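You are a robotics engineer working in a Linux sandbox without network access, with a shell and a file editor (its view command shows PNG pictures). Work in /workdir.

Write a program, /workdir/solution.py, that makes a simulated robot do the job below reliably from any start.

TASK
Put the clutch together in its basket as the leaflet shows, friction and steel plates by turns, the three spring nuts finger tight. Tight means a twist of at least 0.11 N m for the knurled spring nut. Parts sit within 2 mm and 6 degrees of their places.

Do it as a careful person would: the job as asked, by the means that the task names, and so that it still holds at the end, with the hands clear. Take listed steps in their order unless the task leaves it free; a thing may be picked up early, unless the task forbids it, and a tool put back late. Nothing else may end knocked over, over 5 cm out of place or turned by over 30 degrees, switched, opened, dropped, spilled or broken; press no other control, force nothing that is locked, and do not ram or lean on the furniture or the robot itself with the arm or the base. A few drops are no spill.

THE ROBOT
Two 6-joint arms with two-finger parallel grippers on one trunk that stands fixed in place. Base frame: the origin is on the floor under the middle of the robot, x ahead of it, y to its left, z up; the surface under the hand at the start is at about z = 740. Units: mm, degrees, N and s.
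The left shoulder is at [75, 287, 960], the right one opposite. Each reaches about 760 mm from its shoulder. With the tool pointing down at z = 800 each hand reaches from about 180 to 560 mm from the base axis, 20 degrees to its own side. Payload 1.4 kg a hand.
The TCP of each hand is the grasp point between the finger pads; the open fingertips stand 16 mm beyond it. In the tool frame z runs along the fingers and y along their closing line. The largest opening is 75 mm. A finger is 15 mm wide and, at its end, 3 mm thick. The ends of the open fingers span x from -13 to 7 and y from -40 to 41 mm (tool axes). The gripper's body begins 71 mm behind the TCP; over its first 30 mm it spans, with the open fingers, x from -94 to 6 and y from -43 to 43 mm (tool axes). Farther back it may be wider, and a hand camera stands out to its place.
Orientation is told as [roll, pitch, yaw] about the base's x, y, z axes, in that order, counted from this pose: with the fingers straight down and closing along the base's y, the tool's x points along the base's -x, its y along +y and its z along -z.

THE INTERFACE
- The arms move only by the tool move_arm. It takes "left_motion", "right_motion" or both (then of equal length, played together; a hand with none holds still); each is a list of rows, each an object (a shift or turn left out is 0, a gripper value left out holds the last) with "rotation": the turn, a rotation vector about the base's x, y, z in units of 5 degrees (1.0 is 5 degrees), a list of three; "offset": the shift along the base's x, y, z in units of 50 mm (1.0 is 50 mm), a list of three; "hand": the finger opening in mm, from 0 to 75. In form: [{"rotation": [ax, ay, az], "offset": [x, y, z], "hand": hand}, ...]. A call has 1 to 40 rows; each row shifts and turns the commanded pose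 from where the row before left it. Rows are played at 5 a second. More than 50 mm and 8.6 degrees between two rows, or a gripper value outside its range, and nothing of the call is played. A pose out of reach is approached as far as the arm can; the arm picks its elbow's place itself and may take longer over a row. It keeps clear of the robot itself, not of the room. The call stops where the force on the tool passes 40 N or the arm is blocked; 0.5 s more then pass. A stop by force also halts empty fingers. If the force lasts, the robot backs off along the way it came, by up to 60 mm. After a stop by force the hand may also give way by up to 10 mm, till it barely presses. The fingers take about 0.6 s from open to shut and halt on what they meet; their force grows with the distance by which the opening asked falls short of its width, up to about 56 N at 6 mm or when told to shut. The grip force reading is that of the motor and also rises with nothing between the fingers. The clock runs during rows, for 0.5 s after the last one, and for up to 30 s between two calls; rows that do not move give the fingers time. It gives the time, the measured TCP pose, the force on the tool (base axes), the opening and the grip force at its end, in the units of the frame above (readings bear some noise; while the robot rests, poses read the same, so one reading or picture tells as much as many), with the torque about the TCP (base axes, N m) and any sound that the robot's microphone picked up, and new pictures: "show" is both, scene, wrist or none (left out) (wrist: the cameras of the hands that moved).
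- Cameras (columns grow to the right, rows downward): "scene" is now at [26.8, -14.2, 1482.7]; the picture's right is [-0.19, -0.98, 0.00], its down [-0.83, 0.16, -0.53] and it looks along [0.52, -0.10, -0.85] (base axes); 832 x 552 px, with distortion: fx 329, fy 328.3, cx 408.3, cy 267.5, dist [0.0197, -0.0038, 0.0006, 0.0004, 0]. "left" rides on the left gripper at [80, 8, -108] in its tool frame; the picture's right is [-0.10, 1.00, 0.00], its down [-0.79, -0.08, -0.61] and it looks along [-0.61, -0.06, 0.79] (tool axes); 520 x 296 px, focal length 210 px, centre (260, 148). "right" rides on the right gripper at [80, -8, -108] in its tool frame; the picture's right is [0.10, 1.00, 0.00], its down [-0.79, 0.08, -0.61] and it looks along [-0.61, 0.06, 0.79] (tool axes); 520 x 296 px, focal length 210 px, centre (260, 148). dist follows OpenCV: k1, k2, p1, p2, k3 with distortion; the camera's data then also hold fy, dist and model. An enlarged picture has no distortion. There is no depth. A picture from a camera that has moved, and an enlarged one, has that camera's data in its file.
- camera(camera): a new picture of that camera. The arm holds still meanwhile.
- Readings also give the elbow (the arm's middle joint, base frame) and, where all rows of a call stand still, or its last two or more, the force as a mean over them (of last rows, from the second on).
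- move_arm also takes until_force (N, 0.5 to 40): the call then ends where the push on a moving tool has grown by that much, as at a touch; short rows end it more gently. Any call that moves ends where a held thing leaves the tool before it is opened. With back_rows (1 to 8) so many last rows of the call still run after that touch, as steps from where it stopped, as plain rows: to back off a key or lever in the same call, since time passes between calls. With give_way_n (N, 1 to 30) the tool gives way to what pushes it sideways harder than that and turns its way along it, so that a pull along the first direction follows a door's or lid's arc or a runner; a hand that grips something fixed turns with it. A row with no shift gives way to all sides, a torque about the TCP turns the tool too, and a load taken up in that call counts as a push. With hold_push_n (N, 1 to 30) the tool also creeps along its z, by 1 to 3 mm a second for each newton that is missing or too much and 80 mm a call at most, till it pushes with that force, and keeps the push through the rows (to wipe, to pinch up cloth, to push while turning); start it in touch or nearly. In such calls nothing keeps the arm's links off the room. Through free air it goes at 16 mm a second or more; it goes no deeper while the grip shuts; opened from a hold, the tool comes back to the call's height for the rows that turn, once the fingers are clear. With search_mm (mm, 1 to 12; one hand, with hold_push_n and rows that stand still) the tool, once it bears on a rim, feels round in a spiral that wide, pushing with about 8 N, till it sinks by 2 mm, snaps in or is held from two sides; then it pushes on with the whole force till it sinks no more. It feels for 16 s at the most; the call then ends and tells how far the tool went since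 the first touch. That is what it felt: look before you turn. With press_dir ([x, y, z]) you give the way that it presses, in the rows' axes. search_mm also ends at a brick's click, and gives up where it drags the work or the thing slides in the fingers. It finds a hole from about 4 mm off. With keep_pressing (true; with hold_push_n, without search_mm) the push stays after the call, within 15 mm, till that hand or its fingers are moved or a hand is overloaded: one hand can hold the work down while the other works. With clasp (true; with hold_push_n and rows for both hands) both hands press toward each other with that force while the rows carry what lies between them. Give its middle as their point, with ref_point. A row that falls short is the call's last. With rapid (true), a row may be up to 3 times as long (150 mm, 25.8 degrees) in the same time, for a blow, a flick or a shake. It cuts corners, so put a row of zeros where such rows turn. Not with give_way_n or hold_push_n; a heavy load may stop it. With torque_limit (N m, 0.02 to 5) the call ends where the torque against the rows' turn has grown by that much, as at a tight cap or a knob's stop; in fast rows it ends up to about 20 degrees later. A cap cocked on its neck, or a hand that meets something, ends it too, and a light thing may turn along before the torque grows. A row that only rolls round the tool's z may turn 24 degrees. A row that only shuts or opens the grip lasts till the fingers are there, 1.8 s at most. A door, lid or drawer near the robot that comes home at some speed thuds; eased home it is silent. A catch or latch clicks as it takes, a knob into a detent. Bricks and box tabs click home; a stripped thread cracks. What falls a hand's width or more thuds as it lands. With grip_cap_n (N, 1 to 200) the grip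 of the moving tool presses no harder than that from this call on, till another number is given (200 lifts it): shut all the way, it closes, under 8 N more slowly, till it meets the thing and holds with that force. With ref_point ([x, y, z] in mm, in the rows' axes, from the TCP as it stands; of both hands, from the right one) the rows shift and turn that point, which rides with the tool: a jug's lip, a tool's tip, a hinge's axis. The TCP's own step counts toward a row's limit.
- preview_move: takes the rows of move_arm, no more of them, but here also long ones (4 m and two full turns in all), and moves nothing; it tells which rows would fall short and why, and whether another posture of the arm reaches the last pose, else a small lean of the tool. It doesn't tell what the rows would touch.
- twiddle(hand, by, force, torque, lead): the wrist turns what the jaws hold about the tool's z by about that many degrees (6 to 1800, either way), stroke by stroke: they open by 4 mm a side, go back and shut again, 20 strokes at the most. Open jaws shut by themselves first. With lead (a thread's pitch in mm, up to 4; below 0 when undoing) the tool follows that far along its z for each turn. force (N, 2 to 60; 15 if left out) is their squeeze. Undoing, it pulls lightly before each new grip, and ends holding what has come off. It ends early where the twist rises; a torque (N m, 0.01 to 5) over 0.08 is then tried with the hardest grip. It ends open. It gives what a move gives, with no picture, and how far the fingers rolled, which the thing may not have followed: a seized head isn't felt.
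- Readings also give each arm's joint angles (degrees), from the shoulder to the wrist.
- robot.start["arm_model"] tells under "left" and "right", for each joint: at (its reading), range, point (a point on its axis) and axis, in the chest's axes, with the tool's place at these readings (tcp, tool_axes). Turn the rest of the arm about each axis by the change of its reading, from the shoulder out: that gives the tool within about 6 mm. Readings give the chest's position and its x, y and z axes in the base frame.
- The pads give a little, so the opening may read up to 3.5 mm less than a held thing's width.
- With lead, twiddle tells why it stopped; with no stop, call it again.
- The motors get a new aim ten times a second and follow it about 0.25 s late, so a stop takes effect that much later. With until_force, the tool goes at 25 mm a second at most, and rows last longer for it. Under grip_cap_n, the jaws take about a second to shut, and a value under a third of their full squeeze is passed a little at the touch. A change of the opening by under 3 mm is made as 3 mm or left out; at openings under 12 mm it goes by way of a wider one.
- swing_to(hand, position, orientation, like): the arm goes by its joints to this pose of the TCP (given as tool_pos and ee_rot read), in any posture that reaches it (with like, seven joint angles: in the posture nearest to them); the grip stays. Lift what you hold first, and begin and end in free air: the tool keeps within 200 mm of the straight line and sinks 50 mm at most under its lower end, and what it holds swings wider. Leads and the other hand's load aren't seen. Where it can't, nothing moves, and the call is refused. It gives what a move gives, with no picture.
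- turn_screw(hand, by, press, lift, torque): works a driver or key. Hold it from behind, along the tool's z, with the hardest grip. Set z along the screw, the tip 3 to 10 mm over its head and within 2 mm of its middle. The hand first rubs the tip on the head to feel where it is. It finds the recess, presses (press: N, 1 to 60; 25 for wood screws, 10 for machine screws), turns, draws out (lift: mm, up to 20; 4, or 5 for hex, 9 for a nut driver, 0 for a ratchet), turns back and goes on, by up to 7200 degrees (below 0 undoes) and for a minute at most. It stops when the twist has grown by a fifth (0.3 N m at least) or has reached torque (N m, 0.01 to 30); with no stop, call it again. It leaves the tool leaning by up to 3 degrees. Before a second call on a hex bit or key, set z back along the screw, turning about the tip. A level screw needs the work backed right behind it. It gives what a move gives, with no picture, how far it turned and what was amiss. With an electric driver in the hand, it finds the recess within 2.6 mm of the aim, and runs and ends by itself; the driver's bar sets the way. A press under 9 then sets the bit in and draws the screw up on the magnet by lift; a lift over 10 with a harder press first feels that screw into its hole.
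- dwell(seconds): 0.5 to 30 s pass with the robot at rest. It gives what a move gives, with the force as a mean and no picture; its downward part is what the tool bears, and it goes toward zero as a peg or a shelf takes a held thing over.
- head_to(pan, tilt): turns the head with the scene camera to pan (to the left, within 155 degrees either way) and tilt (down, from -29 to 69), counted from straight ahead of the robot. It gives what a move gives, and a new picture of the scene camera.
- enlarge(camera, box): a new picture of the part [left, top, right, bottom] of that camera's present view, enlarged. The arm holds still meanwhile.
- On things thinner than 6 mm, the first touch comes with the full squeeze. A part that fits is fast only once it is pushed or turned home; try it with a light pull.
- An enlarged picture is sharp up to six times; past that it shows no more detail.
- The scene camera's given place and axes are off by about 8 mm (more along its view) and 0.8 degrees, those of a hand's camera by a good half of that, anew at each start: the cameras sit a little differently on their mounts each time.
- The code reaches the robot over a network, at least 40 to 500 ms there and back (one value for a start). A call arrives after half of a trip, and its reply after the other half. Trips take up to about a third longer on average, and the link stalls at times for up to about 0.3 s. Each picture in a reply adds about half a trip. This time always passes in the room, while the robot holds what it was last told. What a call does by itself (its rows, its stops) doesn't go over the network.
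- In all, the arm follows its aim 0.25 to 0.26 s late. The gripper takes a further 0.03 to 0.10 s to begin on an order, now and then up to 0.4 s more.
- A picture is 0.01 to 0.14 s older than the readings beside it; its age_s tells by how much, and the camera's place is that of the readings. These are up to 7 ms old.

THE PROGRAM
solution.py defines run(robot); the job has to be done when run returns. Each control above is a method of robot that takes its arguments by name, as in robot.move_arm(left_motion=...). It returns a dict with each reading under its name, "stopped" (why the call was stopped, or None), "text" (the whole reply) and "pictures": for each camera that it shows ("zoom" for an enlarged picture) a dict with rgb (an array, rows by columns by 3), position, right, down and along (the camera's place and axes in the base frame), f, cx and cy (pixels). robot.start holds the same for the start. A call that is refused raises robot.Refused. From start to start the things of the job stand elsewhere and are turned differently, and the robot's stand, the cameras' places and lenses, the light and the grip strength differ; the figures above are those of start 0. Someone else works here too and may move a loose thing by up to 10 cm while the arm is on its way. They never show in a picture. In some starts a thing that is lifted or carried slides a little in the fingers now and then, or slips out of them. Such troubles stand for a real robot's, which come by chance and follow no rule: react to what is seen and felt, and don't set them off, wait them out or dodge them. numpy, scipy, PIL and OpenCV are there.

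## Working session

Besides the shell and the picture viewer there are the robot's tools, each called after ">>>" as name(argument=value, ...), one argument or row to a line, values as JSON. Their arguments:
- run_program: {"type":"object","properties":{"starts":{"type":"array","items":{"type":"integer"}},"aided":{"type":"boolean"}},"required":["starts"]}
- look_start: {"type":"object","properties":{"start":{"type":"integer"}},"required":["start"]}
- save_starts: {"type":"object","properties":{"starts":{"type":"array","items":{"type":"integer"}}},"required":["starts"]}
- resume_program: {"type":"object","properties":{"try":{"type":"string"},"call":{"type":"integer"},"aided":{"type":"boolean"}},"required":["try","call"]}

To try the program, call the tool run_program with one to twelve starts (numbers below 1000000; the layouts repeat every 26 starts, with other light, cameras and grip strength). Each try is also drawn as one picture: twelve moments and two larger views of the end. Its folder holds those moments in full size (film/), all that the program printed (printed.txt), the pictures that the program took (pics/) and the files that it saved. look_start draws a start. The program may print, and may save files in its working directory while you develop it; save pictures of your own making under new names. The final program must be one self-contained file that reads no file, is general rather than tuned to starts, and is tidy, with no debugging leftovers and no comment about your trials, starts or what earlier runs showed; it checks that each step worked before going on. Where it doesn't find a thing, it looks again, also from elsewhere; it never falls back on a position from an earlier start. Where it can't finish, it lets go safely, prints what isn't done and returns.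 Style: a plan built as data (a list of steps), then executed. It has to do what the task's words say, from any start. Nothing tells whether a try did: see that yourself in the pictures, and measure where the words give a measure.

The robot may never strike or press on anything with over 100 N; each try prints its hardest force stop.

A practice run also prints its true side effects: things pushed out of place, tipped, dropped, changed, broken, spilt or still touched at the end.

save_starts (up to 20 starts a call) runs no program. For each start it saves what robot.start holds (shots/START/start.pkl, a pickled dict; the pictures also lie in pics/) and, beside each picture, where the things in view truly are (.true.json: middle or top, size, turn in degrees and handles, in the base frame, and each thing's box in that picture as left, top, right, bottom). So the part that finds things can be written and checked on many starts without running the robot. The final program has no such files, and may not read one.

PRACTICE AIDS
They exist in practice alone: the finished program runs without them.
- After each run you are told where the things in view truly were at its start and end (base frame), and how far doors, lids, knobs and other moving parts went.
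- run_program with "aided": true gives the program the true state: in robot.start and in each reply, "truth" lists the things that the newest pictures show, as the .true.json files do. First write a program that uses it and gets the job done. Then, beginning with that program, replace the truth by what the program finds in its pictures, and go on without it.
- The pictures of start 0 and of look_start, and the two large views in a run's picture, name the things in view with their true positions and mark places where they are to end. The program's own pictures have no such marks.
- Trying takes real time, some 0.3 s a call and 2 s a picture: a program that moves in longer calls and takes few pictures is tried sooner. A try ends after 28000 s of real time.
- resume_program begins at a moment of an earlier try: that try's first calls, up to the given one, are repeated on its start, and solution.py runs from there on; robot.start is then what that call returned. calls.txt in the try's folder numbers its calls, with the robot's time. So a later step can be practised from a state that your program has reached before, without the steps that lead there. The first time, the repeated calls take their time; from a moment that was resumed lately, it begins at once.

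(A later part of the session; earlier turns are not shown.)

>>> run_program(
  starts=[18,23,221,222,223,225,226,227,228,230,231,232],
)

```text
start 18: the program ran to its end; ended at 1776 s after 977 calls; force stops 0; side effects: none; picture: runs/046_start18/film.png
truly, at the start (base frame, mm): clutch hub middle [659.0, 108.0, 775.0], turned -154.0 degrees; friction plate middle [680.0, 255.0, 760.0], turned -90.0 degrees; steel clutch plate middle [680.0, -205.0, 759.0], turned -90.0 degrees; friction plate middle [515.0, 255.0, 760.0], turned -90.0 degrees; steel clutch plate middle [680.0, -355.0, 759.0], turned -90.0 degrees; friction plate middle [515.0, 105.0, 760.0], turned -90.0 degrees; pressure plate middle [496.0, -400.0, 759.0], turned 66.0 degrees; clutch spring middle [530.0, -78.0, 759.0], turned 52.0 degrees; clutch spring middle [521.0, -137.0, 759.0], turned -115.0 degrees; clutch spring middle [524.0, -253.0, 759.0], turned 134.0 degrees; knurled spring nut middle [434.0, -102.0, 755.0], turned -152.0 degrees; knurled spring nut middle [446.0, -169.0, 755.0], turned 128.0 degrees; knurled spring nut middle [490.0, -240.0, 755.0], turned -90.0 degrees; clutch parts board middle [595.0, -50.0, 749.0], turned -90.0 degrees; clutch basket middle [665.0, -50.0, 778.0], turned -90.0 degrees
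truly, at the end (base frame, mm): clutch hub middle [664.0, -50.0, 811.0], turned 150.0 degrees; friction plate middle [659.0, -52.0, 812.0], turned -81.0 degrees; steel clutch plate middle [680.0, -205.0, 759.0], turned -90.0 degrees; friction plate middle [620.0, -81.0, 810.0], turned -137.0 degrees; steel clutch plate middle [665.0, -50.0, 793.0], turned -30.0 degrees; friction plate middle [664.0, -50.0, 791.0], turned -90.0 degrees; pressure plate middle [496.0, -400.0, 759.0], turned 66.0 degrees; clutch spring middle [530.0, -78.0, 759.0], turned 52.0 degrees; clutch spring middle [521.0, -137.0, 759.0], turned -115.0 degrees; clutch spring middle [524.0, -253.0, 759.0], turned 134.0 degrees; knurled spring nut middle [434.0, -102.0, 755.0], turned -152.0 degrees; knurled spring nut middle [446.0, -169.0, 755.0], turned 128.0 degrees; knurled spring nut middle [490.0, -240.0, 755.0], turned -90.0 degrees
Done: find the basket
Done: calibrate the hands
Done: put in the hub
Done: put in friction plate 1
Done: put in steel plate 1
put in friction plate 2: stopped in row 11 (left hand): the held thing left the tool; the commanded pose is now the measured one
put in friction plate 2: the right hand does not get to where it should
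put in friction plate 2: the right hand does not get to where it should
put in friction plate 2: the right hand does not get to where it should
put in friction plate 2: the basket is not seen where it was
put in friction plate 2: the friction plate is not seen in the hand
Not done: put in friction plate 2; put in steel plate 2; put in friction plate 3; put on the pressure plate; put on spring 1; put on spring 2; put on spring 3; screw on nut 1; screw on nut 2; screw on nut 3; withdraw and check

start 23: the program ran to its end; ended at 1636 s after 965 calls; force stops 0; side effects: none; picture: runs/046_start23/film.png
truly, at the start (base frame, mm): clutch hub middle [630.0, 255.0, 775.0], turned -90.0 degrees; friction plate middle [630.0, 405.0, 760.0], turned -90.0 degrees; steel clutch plate middle [630.0, -55.0, 759.0], turned -90.0 degrees; friction plate middle [465.0, 405.0, 760.0], turned -90.0 degrees; steel clutch plate middle [630.0, -205.0, 759.0], turned -90.0 degrees; friction plate middle [465.0, 255.0, 760.0], turned -90.0 degrees; pressure plate middle [441.0, -229.0, 759.0], turned -67.0 degrees; clutch spring middle [523.0, 4.0, 759.0], turned 53.0 degrees; clutch spring middle [476.0, -22.0, 759.0], turned 35.0 degrees; clutch spring middle [500.0, -107.0, 759.0], turned -148.0 degrees; knurled spring nut middle [383.0, 8.0, 755.0], turned 166.0 degrees; knurled spring nut middle [382.0, -36.0, 755.0], turned -152.0 degrees; knurled spring nut middle [370.0, -83.0, 750.0], turned 71.0 degrees; clutch parts board middle [545.0, 100.0, 749.0], turned -90.0 degrees; clutch basket middle [615.0, 100.0, 778.0], turned -90.0 degrees
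truly, at the end (base frame, mm): clutch hub middle [615.0, 100.0, 811.0], turned -90.0 degrees; friction plate middle [615.0, 100.0, 791.0], turned -151.0 degrees; friction plate middle [615.0, 100.0, 801.0], turned -91.0 degrees; steel clutch plate middle [615.0, 100.0, 793.0], turned -30.0 degrees; friction plate middle [615.0, 100.0, 796.0], turned -91.0 degrees; pressure plate middle [616.0, 100.0, 813.0], turned -90.0 degrees; clutch spring middle [638.0, 101.0, 817.0], turned 47.0 degrees; clutch spring middle [604.0, 120.0, 817.0], turned 74.0 degrees; clutch spring middle [604.0, 81.0, 817.0], turned -102.0 degrees; knurled spring nut middle [638.0, 100.0, 834.0], turned 145.0 degrees; knurled spring nut middle [604.0, 119.0, 834.0], turned -179.0 degrees; knurled spring nut middle [604.0, 80.0, 834.0], turned 16.0 degrees
Done: find the basket
Done: calibrate the hands
Done: put in the hub
Done: put in friction plate 1
Done: put in steel plate 1
Done: put in friction plate 2
Done: put in steel plate 2
Done: put in friction plate 3
Done: put on the pressure plate
Done: put on spring 1
Done: put on spring 2
Done: put on spring 3
Done: screw on nut 1
Done: screw on nut 2
Done: screw on nut 3
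Done: withdraw and check

start 221: the program ran to its end; ended at 1766 s after 859 calls; force stops 0; side effects: none; picture: runs/046_start221/film.png
truly, at the start (base frame, mm): clutch hub middle [717.0, 50.0, 774.0], turned -102.0 degrees; friction plate middle [630.0, 205.0, 760.0], turned -90.0 degrees; steel clutch plate middle [630.0, -255.0, 759.0], turned -90.0 degrees; friction plate middle [465.0, 205.0, 760.0], turned -90.0 degrees; steel clutch plate middle [630.0, -405.0, 759.0], turned -90.0 degrees; friction plate middle [465.0, 55.0, 760.0], turned -90.0 degrees; pressure plate middle [403.0, -418.0, 759.0], turned 71.0 degrees; clutch spring middle [495.0, -140.0, 759.0], turned 55.0 degrees; clutch spring middle [529.0, -244.0, 759.0], turned -94.0 degrees; clutch spring middle [496.0, -303.0, 759.0], turned 25.0 degrees; knurled spring nut middle [445.0, -148.0, 755.0], turned -84.0 degrees; knurled spring nut middle [403.0, -199.0, 755.0], turned 17.0 degrees; knurled spring nut middle [433.0, -319.0, 755.0], turned 147.0 degrees; clutch parts board middle [545.0, -100.0, 749.0], turned -90.0 degrees; clutch basket middle [615.0, -100.0, 778.0], turned -90.0 degrees
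truly, at the end (base frame, mm): clutch hub middle [615.0, -100.0, 811.0], turned -92.0 degrees; friction plate middle [615.0, -100.0, 801.0], turned -90.0 degrees; steel clutch plate middle [615.0, -100.0, 799.0], turned -31.0 degrees; friction plate middle [615.0, -100.0, 796.0], turned -151.0 degrees; friction plate middle [615.0, -100.0, 791.0], turned -91.0 degrees; pressure plate middle [615.0, -100.0, 813.0], turned 148.0 degrees; clutch spring middle [637.0, -101.0, 817.0], turned 128.0 degrees; clutch spring middle [605.0, -80.0, 817.0], turned -67.0 degrees; clutch spring middle [603.0, -120.0, 817.0], turned 48.0 degrees; knurled spring nut middle [604.0, -120.0, 834.0], turned -158.0 degrees; knurled spring nut middle [638.0, -101.0, 834.0], turned -28.0 degrees; knurled spring nut middle [605.0, -81.0, 834.0], turned 114.0 degrees
Done: find the basket
Done: calibrate the hands
Done: put in the hub
Done: put in friction plate 1
Done: put in steel plate 1
Done: put in friction plate 2
Done: put in steel plate 2
Done: put in friction plate 3
Done: put on the pressure plate
Done: put on spring 1
Done: put on spring 2
Done: put on spring 3
Done: screw on nut 1
Done: screw on nut 2
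Done: screw on nut 3
Done: withdraw and check

start 222: the program ran to its end; ended at 1616 s after 904 calls; force stops 0; side effects: none; picture: runs/046_start222/film.png
truly, at the start (base frame, mm): clutch hub middle [645.0, 255.0, 775.0], turned 166.0 degrees; friction plate middle [580.0, 405.0, 760.0], turned -90.0 degrees; steel clutch plate middle [580.0, -55.0, 759.0], turned -90.0 degrees; friction plate middle [415.0, 405.0, 760.0], turned -90.0 degrees; steel clutch plate middle [580.0, -205.0, 759.0], turned -90.0 degrees; friction plate middle [415.0, 255.0, 760.0], turned -90.0 degrees; pressure plate middle [425.0, -234.0, 759.0], turned -31.0 degrees; clutch spring middle [413.0, 49.0, 759.0], turned -64.0 degrees; clutch spring middle [476.0, -37.0, 759.0], turned 67.0 degrees; clutch spring middle [487.0, -91.0, 759.0], turned -179.0 degrees; knurled spring nut middle [331.0, 30.0, 755.0], turned -15.0 degrees; knurled spring nut middle [315.0, -31.0, 749.0], turned -87.0 degrees; knurled spring nut middle [360.0, -114.0, 755.0], turned -179.0 degrees; clutch parts board middle [495.0, 100.0, 749.0], turned -90.0 degrees; clutch basket middle [565.0, 100.0, 778.0], turned -90.0 degrees
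truly, at the end (base frame, mm): clutch hub middle [565.0, 100.0, 811.0], turned 150.0 degrees; friction plate middle [565.0, 100.0, 796.0], turned -150.0 degrees; steel clutch plate middle [565.0, 100.0, 799.0], turned -30.0 degrees; friction plate middle [565.0, 100.0, 801.0], turned -151.0 degrees; steel clutch plate middle [565.0, 100.0, 793.0], turned -30.0 degrees; friction plate middle [565.0, 100.0, 791.0], turned -150.0 degrees; pressure plate middle [565.0, 100.0, 813.0], turned 30.0 degrees; clutch spring middle [553.0, 120.0, 817.0], turned -50.0 degrees; clutch spring middle [553.0, 81.0, 817.0], turned 59.0 degrees; clutch spring middle [587.0, 100.0, 817.0], turned 179.0 degrees; knurled spring nut middle [554.0, 120.0, 834.0], turned -43.0 degrees; knurled spring nut middle [554.0, 81.0, 834.0], turned 131.0 degrees; knurled spring nut middle [587.0, 100.0, 834.0], turned -164.0 degrees
Done: find the basket
Done: calibrate the hands
Done: put in the hub
Done: put in friction plate 1
Done: put in steel plate 1
Done: put in friction plate 2
Done: put in steel plate 2
Done: put in friction plate 3
Done: put on the pressure plate
Done: put on spring 1
Done: put on spring 2
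Done: put on spring 3
Done: screw on nut 1
Done: screw on nut 2
Done: screw on nut 3
Done: withdraw and check

start 223: the program ran to its end; ended at 1460 s after 874 calls; force stops 0; side effects: none; picture: runs/046_start223/film.png
truly, at the start (base frame, mm): clutch hub middle [530.0, 105.0, 775.0], turned -90.0 degrees; friction plate middle [530.0, 255.0, 760.0], turned -90.0 degrees; steel clutch plate middle [530.0, -205.0, 759.0], turned -90.0 degrees; friction plate middle [365.0, 255.0, 760.0], turned -90.0 degrees; steel clutch plate middle [530.0, -355.0, 759.0], turned -90.0 degrees; friction plate middle [365.0, 105.0, 760.0], turned -90.0 degrees; pressure plate middle [305.0, -395.0, 759.0], turned -143.0 degrees; clutch spring middle [452.0, -175.0, 759.0], turned -64.0 degrees; clutch spring middle [444.0, -222.0, 759.0], turned -24.0 degrees; clutch spring middle [418.0, -271.0, 759.0], turned -14.0 degrees; knurled spring nut middle [376.0, -98.0, 755.0], turned -154.0 degrees; knurled spring nut middle [302.0, -219.0, 755.0], turned 53.0 degrees; knurled spring nut middle [325.0, -283.0, 755.0], turned -44.0 degrees; clutch parts board middle [445.0, -50.0, 749.0], turned -90.0 degrees; clutch basket middle [515.0, -50.0, 778.0], turned -90.0 degrees
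truly, at the end (base frame, mm): clutch hub middle [515.0, -50.0, 811.0], turned -91.0 degrees; friction plate middle [515.0, -50.0, 791.0], turned -151.0 degrees; steel clutch plate middle [515.0, -50.0, 799.0], turned -30.0 degrees; friction plate middle [515.0, -50.0, 796.0], turned -151.0 degrees; steel clutch plate middle [515.0, -50.0, 793.0], turned -30.0 degrees; friction plate middle [515.0, -50.0, 801.0], turned -151.0 degrees; pressure plate middle [515.0, -50.0, 813.0], turned -90.0 degrees; clutch spring middle [537.0, -50.0, 817.0], turned -34.0 degrees; clutch spring middle [505.0, -31.0, 817.0], turned 1.0 degrees; clutch spring middle [504.0, -69.0, 817.0], turned -1.0 degrees; knurled spring nut middle [538.0, -51.0, 834.0], turned 165.0 degrees; knurled spring nut middle [504.0, -31.0, 834.0], turned 16.0 degrees; knurled spring nut middle [504.0, -70.0, 834.0], turned -86.0 degrees
Done: find the basket
Done: calibrate the hands
Done: put in the hub
Done: put in friction plate 1
Done: put in steel plate 1
Done: put in friction plate 2
Done: put in steel plate 2
Done: put in friction plate 3
Done: put on the pressure plate
Done: put on spring 1
Done: put on spring 2
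Done: put on spring 3
Done: screw on nut 1
Done: screw on nut 2
Done: screw on nut 3
Done: withdraw and check

start 225: the program ran to its end; ended at 1502 s after 945 calls; force stops 0; side effects: none; picture: runs/046_start225/film.png
truly, at the start (base frame, mm): clutch hub middle [694.0, 272.0, 775.0], turned 170.0 degrees; friction plate middle [630.0, 405.0, 760.0], turned -90.0 degrees; steel clutch plate middle [630.0, -55.0, 759.0], turned -90.0 degrees; friction plate middle [465.0, 405.0, 760.0], turned -90.0 degrees; steel clutch plate middle [630.0, -205.0, 759.0], turned -90.0 degrees; friction plate middle [465.0, 255.0, 760.0], turned -90.0 degrees; pressure plate middle [460.0, -175.0, 759.0], turned 83.0 degrees; clutch spring middle [499.0, 64.0, 759.0], turned 38.0 degrees; clutch spring middle [500.0, -40.0, 759.0], turned -90.0 degrees; clutch spring middle [436.0, -66.0, 759.0], turned -72.0 degrees; knurled spring nut middle [368.0, 73.0, 746.0], turned 155.0 degrees; knurled spring nut middle [395.0, -19.0, 755.0], turned 178.0 degrees; knurled spring nut middle [381.0, -79.0, 755.0], turned -119.0 degrees; clutch parts board middle [545.0, 100.0, 749.0], turned -90.0 degrees; clutch basket middle [615.0, 100.0, 778.0], turned -90.0 degrees
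truly, at the end (base frame, mm): clutch hub middle [615.0, 99.0, 811.0], turned 148.0 degrees; friction plate middle [615.0, 100.0, 791.0], turned -151.0 degrees; steel clutch plate middle [615.0, 100.0, 793.0], turned -151.0 degrees; friction plate middle [615.0, 100.0, 801.0], turned -151.0 degrees; steel clutch plate middle [615.0, 99.0, 799.0], turned -31.0 degrees; friction plate middle [615.0, 100.0, 796.0], turned -91.0 degrees; pressure plate middle [615.0, 100.0, 813.0], turned 149.0 degrees; clutch spring middle [604.0, 119.0, 817.0], turned 21.0 degrees; clutch spring middle [603.0, 81.0, 817.0], turned -105.0 degrees; clutch spring middle [637.0, 99.0, 817.0], turned -60.0 degrees; knurled spring nut middle [604.0, 119.0, 834.0], turned 81.0 degrees; knurled spring nut middle [637.0, 99.0, 834.0], turned 163.0 degrees; knurled spring nut middle [603.0, 80.0, 834.0], turned 160.0 degrees
Done: find the basket
Done: calibrate the hands
Done: put in the hub
Done: put in friction plate 1
Done: put in steel plate 1
Done: put in friction plate 2
Done: put in steel plate 2
Done: put in friction plate 3
Done: put on the pressure plate
Done: put on spring 1
Done: put on spring 2
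Done: put on spring 3
Done: screw on nut 1
Done: screw on nut 2
Done: screw on nut 3
Done: withdraw and check

start 226: the program ran to its end; ended at 2055 s after 1148 calls; force stops 0; side effects: none; picture: runs/046_start226/film.png
truly, at the start (base frame, mm): clutch hub middle [659.0, 108.0, 775.0], turned -154.0 degrees; friction plate middle [680.0, 255.0, 760.0], turned -90.0 degrees; steel clutch plate middle [680.0, -205.0, 759.0], turned -90.0 degrees; friction plate middle [515.0, 255.0, 760.0], turned -90.0 degrees; steel clutch plate middle [680.0, -355.0, 759.0], turned -90.0 degrees; friction plate middle [515.0, 105.0, 760.0], turned -90.0 degrees; pressure plate middle [496.0, -400.0, 759.0], turned 66.0 degrees; clutch spring middle [530.0, -78.0, 759.0], turned 52.0 degrees; clutch spring middle [521.0, -137.0, 759.0], turned -115.0 degrees; clutch spring middle [524.0, -253.0, 759.0], turned 134.0 degrees; knurled spring nut middle [434.0, -102.0, 755.0], turned -152.0 degrees; knurled spring nut middle [446.0, -169.0, 755.0], turned 128.0 degrees; knurled spring nut middle [490.0, -240.0, 755.0], turned -90.0 degrees; clutch parts board middle [595.0, -50.0, 749.0], turned -90.0 degrees
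truly, at the end (base frame, mm): clutch hub middle [666.0, -50.0, 811.0], turned 149.0 degrees; friction plate middle [665.0, -50.0, 801.0], turned -91.0 degrees; steel clutch plate middle [666.0, -50.0, 799.0], turned -31.0 degrees; friction plate middle [665.0, -50.0, 796.0], turned -151.0 degrees; steel clutch plate middle [666.0, -50.0, 793.0], turned -31.0 degrees; friction plate middle [665.0, -50.0, 791.0], turned -91.0 degrees; pressure plate middle [665.0, -50.0, 813.0], turned 149.0 degrees; clutch spring middle [688.0, -50.0, 817.0], turned 26.0 degrees; clutch spring middle [654.0, -31.0, 817.0], turned -92.0 degrees; clutch spring middle [654.0, -69.0, 817.0], turned 148.0 degrees; knurled spring nut middle [654.0, -70.0, 834.0], turned 135.0 degrees; knurled spring nut middle [688.0, -51.0, 834.0], turned 72.0 degrees; knurled spring nut middle [655.0, -31.0, 834.0], turned -144.0 degrees
Done: find the basket
Done: calibrate the hands
Done: put in the hub
put in friction plate 1: the friction plate has slid in the fingers
Done: put in friction plate 1
Done: put in steel plate 1
put in friction plate 2: the friction plate has slid in the fingers
Done: put in friction plate 2
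Done: put in steel plate 2
Done: put in friction plate 3
Done: put on the pressure plate
Done: put on spring 1
Done: put on spring 2
Done: put on spring 3
Done: screw on nut 1
Done: screw on nut 2
Done: screw on nut 3
Done: withdraw and check

start 227: the program ran to its end; ended at 1647 s after 934 calls; force stops 0; side effects: none; picture: runs/046_start227/film.png
truly, at the start (base frame, mm): clutch hub middle [675.0, 107.0, 773.0], turned 31.0 degrees; friction plate middle [580.0, 255.0, 760.0], turned -90.0 degrees; steel clutch plate middle [580.0, -205.0, 759.0], turned -90.0 degrees; friction plate middle [415.0, 255.0, 760.0], turned -90.0 degrees; steel clutch plate middle [580.0, -355.0, 759.0], turned -90.0 degrees; friction plate middle [415.0, 105.0, 760.0], turned -90.0 degrees; pressure plate middle [436.0, -401.0, 759.0], turned -64.0 degrees; clutch spring middle [461.0, -117.0, 759.0], turned 171.0 degrees; clutch spring middle [469.0, -163.0, 759.0], turned -179.0 degrees; clutch spring middle [408.0, -271.0, 759.0], turned 25.0 degrees; knurled spring nut middle [354.0, -116.0, 755.0], turned 103.0 degrees; knurled spring nut middle [356.0, -192.0, 755.0], turned 157.0 degrees; knurled spring nut middle [317.0, -279.0, 746.0], turned -104.0 degrees; clutch parts board middle [495.0, -50.0, 749.0], turned -90.0 degrees; clutch basket middle [565.0, -50.0, 778.0], turned -90.0 degrees
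truly, at the end (base frame, mm): clutch hub middle [565.0, -51.0, 811.0], turned 29.0 degrees; friction plate middle [565.0, -50.0, 801.0], turned -150.0 degrees; steel clutch plate middle [565.0, -51.0, 799.0], turned -30.0 degrees; friction plate middle [565.0, -50.0, 791.0], turned -91.0 degrees; steel clutch plate middle [565.0, -50.0, 793.0], turned -31.0 degrees; friction plate middle [565.0, -50.0, 796.0], turned -91.0 degrees; pressure plate middle [565.0, -50.0, 813.0], turned 30.0 degrees; clutch spring middle [554.0, -31.0, 817.0], turned 168.0 degrees; clutch spring middle [587.0, -51.0, 817.0], turned -166.0 degrees; clutch spring middle [553.0, -70.0, 817.0], turned 67.0 degrees; knurled spring nut middle [588.0, -51.0, 834.0], turned 88.0 degrees; knurled spring nut middle [554.0, -31.0, 834.0], turned 122.0 degrees; knurled spring nut middle [554.0, -70.0, 834.0], turned -134.0 degrees
Done: find the basket
Done: calibrate the hands
Done: put in the hub
put in friction plate 1: stopped in row 5 (left hand): the held thing left the tool; the commanded pose is now the measured one
Done: put in friction plate 1
Done: put in steel plate 1
Done: put in friction plate 2
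Done: put in steel plate 2
Done: put in friction plate 3
Done: put on the pressure plate
Done: put on spring 1
Done: put on spring 2
Done: put on spring 3
Done: screw on nut 1
Done: screw on nut 2
Done: screw on nut 3
Done: withdraw and check

start 228: the program ran to its end; ended at 1461 s after 853 calls; force stops 0; side effects: none; picture: runs/046_start228/film.png
truly, at the start (base frame, mm): clutch hub middle [580.0, 155.0, 775.0], turned -90.0 degrees; friction plate middle [580.0, 305.0, 760.0], turned -90.0 degrees; steel clutch plate middle [580.0, -155.0, 759.0], turned -90.0 degrees; friction plate middle [415.0, 305.0, 760.0], turned -90.0 degrees; steel clutch plate middle [580.0, -305.0, 759.0], turned -90.0 degrees; friction plate middle [415.0, 155.0, 760.0], turned -90.0 degrees; pressure plate middle [353.0, -371.0, 759.0], turned -133.0 degrees; clutch spring middle [451.0, -63.0, 759.0], turned 94.0 degrees; clutch spring middle [450.0, -140.0, 759.0], turned -90.0 degrees; clutch spring middle [468.0, -273.0, 759.0], turned -29.0 degrees; knurled spring nut middle [352.0, -95.0, 755.0], turned 52.0 degrees; knurled spring nut middle [368.0, -144.0, 755.0], turned -91.0 degrees; knurled spring nut middle [433.0, -243.0, 755.0], turned -65.0 degrees; clutch parts board middle [495.0, 0.0, 749.0], turned -90.0 degrees; clutch basket middle [565.0, 0.0, 778.0], turned -90.0 degrees
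truly, at the end (base frame, mm): clutch hub middle [565.0, -1.0, 811.0], turned -91.0 degrees; friction plate middle [565.0, 0.0, 791.0], turned -151.0 degrees; steel clutch plate middle [565.0, -1.0, 799.0], turned -30.0 degrees; friction plate middle [565.0, 0.0, 796.0], turned -151.0 degrees; friction plate middle [565.0, 0.0, 801.0], turned -151.0 degrees; pressure plate middle [565.0, -1.0, 813.0], turned -91.0 degrees; clutch spring middle [587.0, 0.0, 817.0], turned 102.0 degrees; clutch spring middle [554.0, 19.0, 817.0], turned -77.0 degrees; clutch spring middle [553.0, -20.0, 817.0], turned 16.0 degrees; knurled spring nut middle [554.0, 19.0, 834.0], turned 18.0 degrees; knurled spring nut middle [588.0, -1.0, 834.0], turned -119.0 degrees; knurled spring nut middle [554.0, -20.0, 834.0], turned -116.0 degrees
Done: find the basket
Done: calibrate the hands
Done: put in the hub
Done: put in friction plate 1
Done: put in steel plate 1
Done: put in friction plate 2
Done: put in steel plate 2
Done: put in friction plate 3
Done: put on the pressure plate
Done: put on spring 1
Done: put on spring 2
Done: put on spring 3
Done: screw on nut 1
Done: screw on nut 2
Done: screw on nut 3
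Done: withdraw and check

start 230: the program ran to its end; ended at 1823 s after 893 calls; force stops 0; side effects: none; picture: runs/046_start230/film.png
truly, at the start (base frame, mm): clutch hub middle [651.0, 203.0, 775.0], turned -74.0 degrees; friction plate middle [580.0, 355.0, 760.0], turned -90.0 degrees; steel clutch plate middle [580.0, -105.0, 759.0], turned -90.0 degrees; friction plate middle [415.0, 355.0, 760.0], turned -90.0 degrees; steel clutch plate middle [580.0, -255.0, 759.0], turned -90.0 degrees; friction plate middle [415.0, 205.0, 760.0], turned -90.0 degrees; pressure plate middle [388.0, -290.0, 759.0], turned -118.0 degrees; clutch spring middle [456.0, -17.0, 759.0], turned 108.0 degrees; clutch spring middle [431.0, -84.0, 759.0], turned -139.0 degrees; clutch spring middle [495.0, -138.0, 759.0], turned -105.0 degrees; knurled spring nut middle [356.0, -34.0, 755.0], turned -18.0 degrees; knurled spring nut middle [320.0, -99.0, 750.0], turned 127.0 degrees; knurled spring nut middle [372.0, -185.0, 755.0], turned 10.0 degrees; clutch parts board middle [495.0, 50.0, 749.0], turned -90.0 degrees; clutch basket middle [565.0, 50.0, 778.0], turned -90.0 degrees
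truly, at the end (base frame, mm): clutch hub middle [565.0, 49.0, 811.0], turned -91.0 degrees; friction plate middle [565.0, 49.0, 791.0], turned -151.0 degrees; steel clutch plate middle [565.0, 49.0, 799.0], turned -30.0 degrees; friction plate middle [565.0, 49.0, 796.0], turned -151.0 degrees; steel clutch plate middle [565.0, 49.0, 793.0], turned -31.0 degrees; friction plate middle [565.0, 49.0, 801.0], turned -151.0 degrees; pressure plate middle [565.0, 50.0, 813.0], turned -91.0 degrees; clutch spring middle [554.0, 69.0, 817.0], turned 120.0 degrees; clutch spring middle [588.0, 50.0, 817.0], turned -140.0 degrees; clutch spring middle [554.0, 30.0, 817.0], turned -91.0 degrees; knurled spring nut middle [588.0, 49.0, 834.0], turned -25.0 degrees; knurled spring nut middle [554.0, 30.0, 834.0], turned 157.0 degrees; knurled spring nut middle [554.0, 69.0, 834.0], turned -17.0 degrees
Done: find the basket
Done: calibrate the hands
Done: put in the hub
Done: put in friction plate 1
Done: put in steel plate 1
Done: put in friction plate 2
Done: put in steel plate 2
Done: put in friction plate 3
Done: put on the pressure plate
Done: put on spring 1
Done: put on spring 2
Done: put on spring 3
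Done: screw on nut 1
Done: screw on nut 2
Done: screw on nut 3
Done: withdraw and check

start 231: the program ran to its end; ended at 1679 s after 1003 calls; force stops 0; side effects: none; picture: runs/046_start231/film.png
truly, at the start (base frame, mm): clutch hub middle [630.0, 255.0, 775.0], turned -90.0 degrees; friction plate middle [630.0, 405.0, 760.0], turned -90.0 degrees; steel clutch plate middle [630.0, -55.0, 759.0], turned -90.0 degrees; friction plate middle [465.0, 405.0, 760.0], turned -90.0 degrees; steel clutch plate middle [630.0, -205.0, 759.0], turned -90.0 degrees; friction plate middle [465.0, 255.0, 760.0], turned -90.0 degrees; pressure plate middle [441.0, -229.0, 759.0], turned -67.0 degrees; clutch spring middle [523.0, 4.0, 759.0], turned 53.0 degrees; clutch spring middle [476.0, -22.0, 759.0], turned 35.0 degrees; clutch spring middle [500.0, -107.0, 759.0], turned -148.0 degrees; knurled spring nut middle [383.0, 8.0, 755.0], turned 166.0 degrees; knurled spring nut middle [382.0, -36.0, 755.0], turned -152.0 degrees; knurled spring nut middle [370.0, -83.0, 750.0], turned 71.0 degrees; clutch parts board middle [545.0, 100.0, 749.0], turned -90.0 degrees; clutch basket middle [615.0, 100.0, 778.0], turned -90.0 degrees
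truly, at the end (base frame, mm): clutch hub middle [615.0, 99.0, 811.0], turned -92.0 degrees; friction plate middle [615.0, 100.0, 796.0], turned -91.0 degrees; steel clutch plate middle [615.0, 100.0, 799.0], turned -151.0 degrees; friction plate middle [615.0, 100.0, 801.0], turned -151.0 degrees; steel clutch plate middle [615.0, 100.0, 793.0], turned -31.0 degrees; friction plate middle [615.0, 100.0, 791.0], turned -91.0 degrees; pressure plate middle [615.0, 100.0, 813.0], turned -92.0 degrees; clutch spring middle [638.0, 99.0, 817.0], turned 48.0 degrees; clutch spring middle [604.0, 120.0, 817.0], turned 97.0 degrees; clutch spring middle [603.0, 81.0, 817.0], turned -104.0 degrees; knurled spring nut middle [638.0, 99.0, 834.0], turned 163.0 degrees; knurled spring nut middle [605.0, 119.0, 834.0], turned 135.0 degrees; knurled spring nut middle [603.0, 80.0, 834.0], turned 38.0 degrees
Done: find the basket
Done: calibrate the hands
Done: put in the hub
Done: put in friction plate 1
Done: put in steel plate 1
Done: put in friction plate 2
Done: put in steel plate 2
Done: put in friction plate 3
Done: put on the pressure plate
Done: put on spring 1
Done: put on spring 2
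Done: put on spring 3
Done: screw on nut 1
Done: screw on nut 2
screw on nut 3: the nut is not seen where it was
Done: screw on nut 3
Done: withdraw and check

start 232: the program ran to its end; ended at 1930 s after 1054 calls; force stops 0; side effects: none; picture: runs/046_start232/film.png
truly, at the start (base frame, mm): clutch hub middle [660.0, 163.0, 775.0], turned 87.0 degrees; friction plate middle [630.0, 305.0, 760.0], turned -90.0 degrees; steel clutch plate middle [630.0, -155.0, 759.0], turned -90.0 degrees; friction plate middle [465.0, 305.0, 760.0], turned -90.0 degrees; steel clutch plate middle [630.0, -305.0, 759.0], turned -90.0 degrees; friction plate middle [465.0, 155.0, 760.0], turned -90.0 degrees; pressure plate middle [465.0, -360.0, 759.0], turned -61.0 degrees; clutch spring middle [473.0, -86.0, 759.0], turned 22.0 degrees; clutch spring middle [500.0, -140.0, 759.0], turned -90.0 degrees; clutch spring middle [485.0, -213.0, 759.0], turned 1.0 degrees; knurled spring nut middle [368.0, -117.0, 746.0], turned 160.0 degrees; knurled spring nut middle [412.0, -135.0, 755.0], turned 142.0 degrees; knurled spring nut middle [452.0, -160.0, 755.0], turned 102.0 degrees; clutch parts board middle [545.0, 0.0, 749.0], turned -90.0 degrees; clutch basket middle [615.0, 0.0, 778.0], turned -90.0 degrees
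truly, at the end (base frame, mm): clutch hub middle [615.0, 0.0, 811.0], turned 29.0 degrees; friction plate middle [615.0, 0.0, 791.0], turned -151.0 degrees; friction plate middle [615.0, 0.0, 796.0], turned -151.0 degrees; steel clutch plate middle [615.0, 0.0, 793.0], turned -30.0 degrees; friction plate middle [615.0, 0.0, 801.0], turned -151.0 degrees; pressure plate middle [615.0, 0.0, 813.0], turned 30.0 degrees; clutch spring middle [637.0, 0.0, 817.0], turned 19.0 degrees; clutch spring middle [604.0, 20.0, 817.0], turned -78.0 degrees; clutch spring middle [604.0, -19.0, 817.0], turned 14.0 degrees; knurled spring nut middle [604.0, -19.0, 834.0], turned 108.0 degrees; knurled spring nut middle [638.0, 0.0, 834.0], turned 82.0 degrees; knurled spring nut middle [604.0, 20.0, 834.0], turned 63.0 degrees
Done: find the basket
Done: calibrate the hands
Done: put in the hub
Done: put in friction plate 1
Done: put in steel plate 1
Done: put in friction plate 2
Done: put in steel plate 2
Done: put in friction plate 3
Done: put on the pressure plate
Done: put on spring 1
Done: put on spring 2
Done: put on spring 3
Done: screw on nut 1
Done: screw on nut 2
Done: screw on nut 3
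Done: withdraw and check
```

```bash
cd /workdir; awk '/===== put in friction plate 2/{f=1} f' runs/046_start18/log.txt | grep -v -E "best of|STOCK (spring|nut|steel|pressure)| fit [0-9]+|feel|survey" | cut -c1-175 | head -130
```

```text
   286 c173  ===== put in friction plate 2
   286 c173  take Move(7.0 friction plate(503.9 247.0 757.2 | -0.2 lean 0.1) left tilt 54 open 28 gc 2.1)
   304 c180   aligned fingers [ 1.1 -0.4  0.7 -0.3 -0.2  0.4]
   306 c182   aligned fingers [ 0.5 -0.3  0.9 -0.2 -0.2  0.4]
   308 c183   grip (0,) 17.6 52.4
   310 c185  take -> True
   310 c185  set_in left grip [. . .]
   329 c202   aligned friction plate [ 0.6 -0.4  0.8 -0.7 -0.3 -0.4]
   354 c211   worked False [-2.1 -2.2  4.1  1.6 -1.7 -0.8] in hand [-5.  -0.  -1.8 -2.7  0.3  7.7]
   381 c237   aligned friction plate [-0.  -0.2 -0.6  0.5 -1.5  1. ]
   402 c244   STOPPED stopped in row 11 (left hand): the held thing left the tool; the commanded pose is now the measured one
   402 c244   !! set_in Mishap stopped in row 11 (left hand): the held thing left the tool; the commanded pose is now the measured one
   402 c244  clear
   404 c245   grip (6.0,) 6.0 0.0
   406 c246  take_stock put in friction plate 2
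   493 c279   anchor jump [-3.3 -1.7 -4.1 -0.5  0.8 -0.1]
   493 c280   inspect right put in friction plate 2
   613 c336   STOCK friction plate(669.6 246.5 757.8 | 59.8 lean 0.1) 0.59
   613 c336   STOCK friction plate(667.9 245.6 757.8 | -0.3 lean 0.1) 0.60
   613 c336  take Move(9.9 friction plate(667.9 245.6 757.8 | -0.3 lean 0.1) left tilt 54 open 28 gc 2.1)
   635 c343   aligned fingers [-1.1  0.2  1.3 -0.4  0.3 -0.2]
   641 c349   aligned fingers [ 0.6 -0.4 -0.8 -0.3 -0.4  0. ]
   644 c350   grip (0,) 18.1 52.1
   646 c352  take -> True
   646 c352  set_in left grip [. . .]
   661 c365   aligned friction plate [ 0.4  0.4 -0.6 -0.1 -0.2  0.1]
   686 c374   worked False [ 1.9 -0.7  7.1 -0.9 -1.6 -1.5] in hand [-1.5 -0.2 -2.1 -2.9 -1.  -0.9]
   695 c383   aligned friction plate [-0.6 -0.4  0.3  0.8  0.1  0.2]
   720 c392   worked False [ 0.6  2.9  6.8  0.4 -0.5  0.2] in hand [-1.  -0.5 -2.1 -3.3 -0.6 -0.2]
   723 c393  let_go left basket(652.7 -59.6 748.9 | -0.2 lean 0.1)
   726 c395   grip (23.6,) 24.1 0.0
   730 c397  inspect left put in friction plate 2 (656.3 -57.7 824.7 | 0.1 lean 1.5)
   730 c399  inspect -> friction plate(659.1 -57.9 810.9 | -4.4 lean 2.5)
   730 c399  LIES [ 6.4  1.8 16.6 -1.9  1.7 -4.2] 0.51
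   730 c399  take Move(10.0 friction plate(659.1 -57.9 810.9 | -4.4 lean 2.5) right tilt 46 open 28 gc 1.1)
   753 c406   aligned fingers [-1.2 -1.1 -0.1 -0.2  0.2  0. ]
   771 c422   aligned fingers [ 2.9  0.5  4.2  0.9 -1.1  0.2]
   771 c422   !! take Mishap the right hand does not get to where it should
   771 c422  clear
   772 c423   grip (34.1,) 34.2 0.2
   775 c424  take_stock put in friction plate 2
   868 c458   inspect right put in friction plate 2
   868 c460   inspect -> friction plate(658.6 -57.4 811.0 | 54.8 lean 2.6)
   868 c460   STOCK friction plate(637.6 -102.2 772.5 | 3.2 lean 3.0) 0.49
   868 c460  take Move(10.6 friction plate(658.6 -57.4 811.0 | 54.8 lean 2.6) right tilt 46 open 28 gc 1.1)
   883 c467   aligned fingers [-0.5  0.8 -0.4  0.1 -0.6  0.1]
   900 c483   aligned fingers [ 3.1  0.8  4.4  0.7 -1.9 -0.1]
   900 c483   !! take Mishap the right hand does not get to where it should
   900 c483  clear
   902 c484   grip (34.1,) 34.2 0.0
   908 c487   grip (40.2,) 40.2 0.1
   909 c488  take_stock put in friction plate 2
  1000 c522   inspect right put in friction plate 2
  1000 c524   inspect -> friction plate(658.9 -58.6 810.7 | -6.6 lean 2.5)
  1000 c524   STOCK friction plate(635.9 -101.3 774.7 | 62.3 lean 2.9) 0.50
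  1000 c524  take Move(10.3 friction plate(658.9 -58.6 810.7 | -6.6 lean 2.5) right tilt 46 open 28 gc 1.1)
  1014 c531   aligned fingers [-0.3 -0.3 -1.  -0.9 -0.4 -0.6]
  1031 c547   aligned fingers [ 2.7  0.9  4.7  1.6 -1.5  0.6]
  1031 c547   !! take Mishap the right hand does not get to where it should
  1031 c547  clear
  1033 c548   grip (34.1,) 34.2 0.2
  1035 c549  take_stock put in friction plate 2
  1124 c583   inspect right put in friction plate 2
  1124 c585   inspect -> friction plate(659.4 -57.9 811.0 | -6.6 lean 2.5)
  1124 c585   STOCK friction plate(637.9 -101.7 772.9 | 62.7 lean 2.9) 0.50
  1124 c585  take Move(11.3 friction plate(659.4 -57.9 811.0 | -6.6 lean 2.5) right tilt 50 open 28 gc 1.6)
  1142 c593   aligned fingers [-0.9  0.  -1.  -0.6 -0.5 -0.4]
  1159 c609   aligned fingers [ 1.4  0.5  4.1  1.4 -0.3  0.5]
  1161 c610   grip (0,) 17.4 52.1
  1163 c612  take -> True
  1163 c612  set_in right grip [. . .]
  1182 c631   aligned friction plate [-1.2 -0.2  0.2  0.   0.2  0.4]
  1208 c640   worked False [ 2.2 -1.1  5.7  1.   1.6  1.9] in hand [ 2.6  0.   1.7 -0.8  8.4  1.5]
  1237 c666   aligned friction plate [ 0.8  0.1 -1.5  0.2  2.   0.5]
  1262 c675   worked False [-4.3  2.6  2.3  0.7 -0.4  1.9] in hand [ 1.7 -0.3  7.4  0.6 12.4  4. ]
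  1264 c676  let_go right basket(652.7 -59.8 749.2 | -0.3 lean 0.1)
  1267 c678   grip (22.7,) 22.3 0.0
  1270 c680  inspect right put in friction plate 2 (648.2 -56.8 807.2 | 1.5 lean 1.8)
  1270 c682  inspect -> friction plate(642.0 -58.6 811.5 | 2.5 lean 3.8)
  1270 c682  LIES [-10.6   1.1  17.   -2.7   2.8   2.8] 0.51
  1270 c682  take Move(6.8 friction plate(642.0 -58.6 811.5 | 2.5 lean 3.8) left tilt 54 open 28 gc 2.1)
  1297 c694   aligned fingers [ 0.1 -0.4 -0.7 -1.4  0.2 -0.7]
  1308 c704   aligned fingers [-0.6  1.1  0.9  1.  -0.1  0.5]
  1310 c705   grip (0,) 17.6 52.0
  1312 c707  take -> True
  1312 c707  set_in left grip [. . .]
  1327 c723   aligned friction plate [ 0.5 -0.6 -0.  -0.3  0.1  0.7]
  1353 c732   worked False [ 2.  -0.8  6.1 -0.4 -1.1  0. ] in hand [ 1.  -0.2  2.4  0.7  0.3 -0.7]
  1365 c745   aligned friction plate [-0.3 -0.5  1.2 -0.1  0.4  0.2]
  1390 c754   worked False [ 1.2  0.2  6.4 -0.3 -1.  -0.1] in hand [ 1.  -0.2  2.2  0.7  0.4 -0.3]
  1393 c755  let_go left basket(652.7 -59.8 749.2 | -0.3 lean 0.1)
  1396 c757   grip (22.9,) 23.4 0.1
  1399 c759  inspect left put in friction plate 2 (655.8 -59.2 816.5 | -0.4 lean 1.9)
  1399 c761  inspect -> friction plate(654.4 -59.7 811.5 | -0.6 lean 2.6)
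  1399 c761  LIES [ 1.7  0.3 17.  -1.8  1.9 -0.3] 0.49
  1399 c761  take Move(8.3 friction plate(654.4 -59.7 811.5 | -0.6 lean 2.6) right tilt 46 open 28 gc 1.1)
  1420 c770   aligned fingers [-1.6  0.2  0.  -0.3  0.2 -0.1]
  1435 c784   aligned fingers [ 0.5 -0.1  1.  -1.  -0.6 -0.5]
  1437 c785   grip (0,) 17.5 52.2
  1439 c787  take -> True
  1439 c787  set_in right grip [. . .]
  1470 c816   aligned friction plate [ 0.2  0.2  0.6 -1.6  0.1 -1.2]
  1495 c825   worked False [-0.6  0.9  5.7 -2.   0.8  0.5] in hand [ 0.6  0.2  0.1  1.8  8.  -0.9]
  1521 c849   aligned friction plate [ 0.   0.3  0.3 -1.5  0.6 -0.4]
  1528 c852   !! set_in Mishap the basket is not seen where it was
  1528 c852  clear
  1532 c853   lay_down right [(503.3 96.3 758.4 | 0.0 lean 0.0) (503.3 96.3 758.4 | 15.0 lean 0.0) (503.3 96.3 758.4 | 30.0 lean 0.0) (503.3 96.3 758.4 | 45.0 lean 0.0)]
  1535 c855    anchor jump [-3.8 -1.  -6.  -0.3  0.8 -0. ]
  1544 c861    let_go right fingers(0.0 0.0 749.4 | 0.0 lean 0.0)
  1547 c863     grip (22.9,) 23.2 0.1
  1549 c864  take_stock put in friction plate 2
  1644 c898   inspect right put in friction plate 2
  1644 c900   inspect -> friction plate(653.2 -60.7 812.0 | 0.7 lean 10.7)
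  1644 c900   STOCK friction plate(640.3 -103.8 768.9 | 18.0 lean 8.7) 0.51
  1644 c900  rub friction plate(653.2 -60.7 812.0 | 0.7 lean 10.7) (652.7 -59.9 794.7 | -0.4 lean 0.1)
  1663 c910   aligned fingers [-0.2  0.1 -0.2 -0.5  0.4  0.1]
  1676 c914  inspect right put in friction plate 2 (653.1 -60.7 812.0 | 0.7 lean 10.6)
  1676 c916  inspect -> friction plate(653.6 -59.9 810.0 | 1.2 lean 3.4)
  1676 c916  LIES [ 0.9  0.  15.4 -1.2  3.2  1.6] 0.53
  1676 c916  take Move(7.7 friction plate(653.6 -59.9 810.0 | 1.2 lean 3.4) right tilt 46 open 28 gc 1.1)
  1690 c926   aligned fingers [ 0.3  0.2  1.7 -0.6 -0.7  0. ]
  1709 c942   aligned fingers [ 1.6  0.2  1.8  0.4 -0.7 -0.3]
  1710 c943   grip (0,) 17.6 51.8
  1712 c945  take -> True
  1712 c945  set_in right grip [. . .]
  1725 c957   aligned friction plate [-0.6 -0.5  0.7 -0.4  0.3  0.1]
  1751 c965   !! set_in Mishap the friction plate is not seen in the hand
  1751 c965  clear
  1754 c966   lay_down right [(503.3 96.3 758.4 | 0.0 lean 0.0) (503.3 96.3 758.4 | 15.0 lean 0.0) (503.3 96.3 758.4 | 30.0 lean 0.0) (503.3 96.3 758.4 | 45.0 lean 0.0)]
  1764 c972    let_go right fingers(0.0 0.0 749.4 | 0.0 lean 0.0)
```

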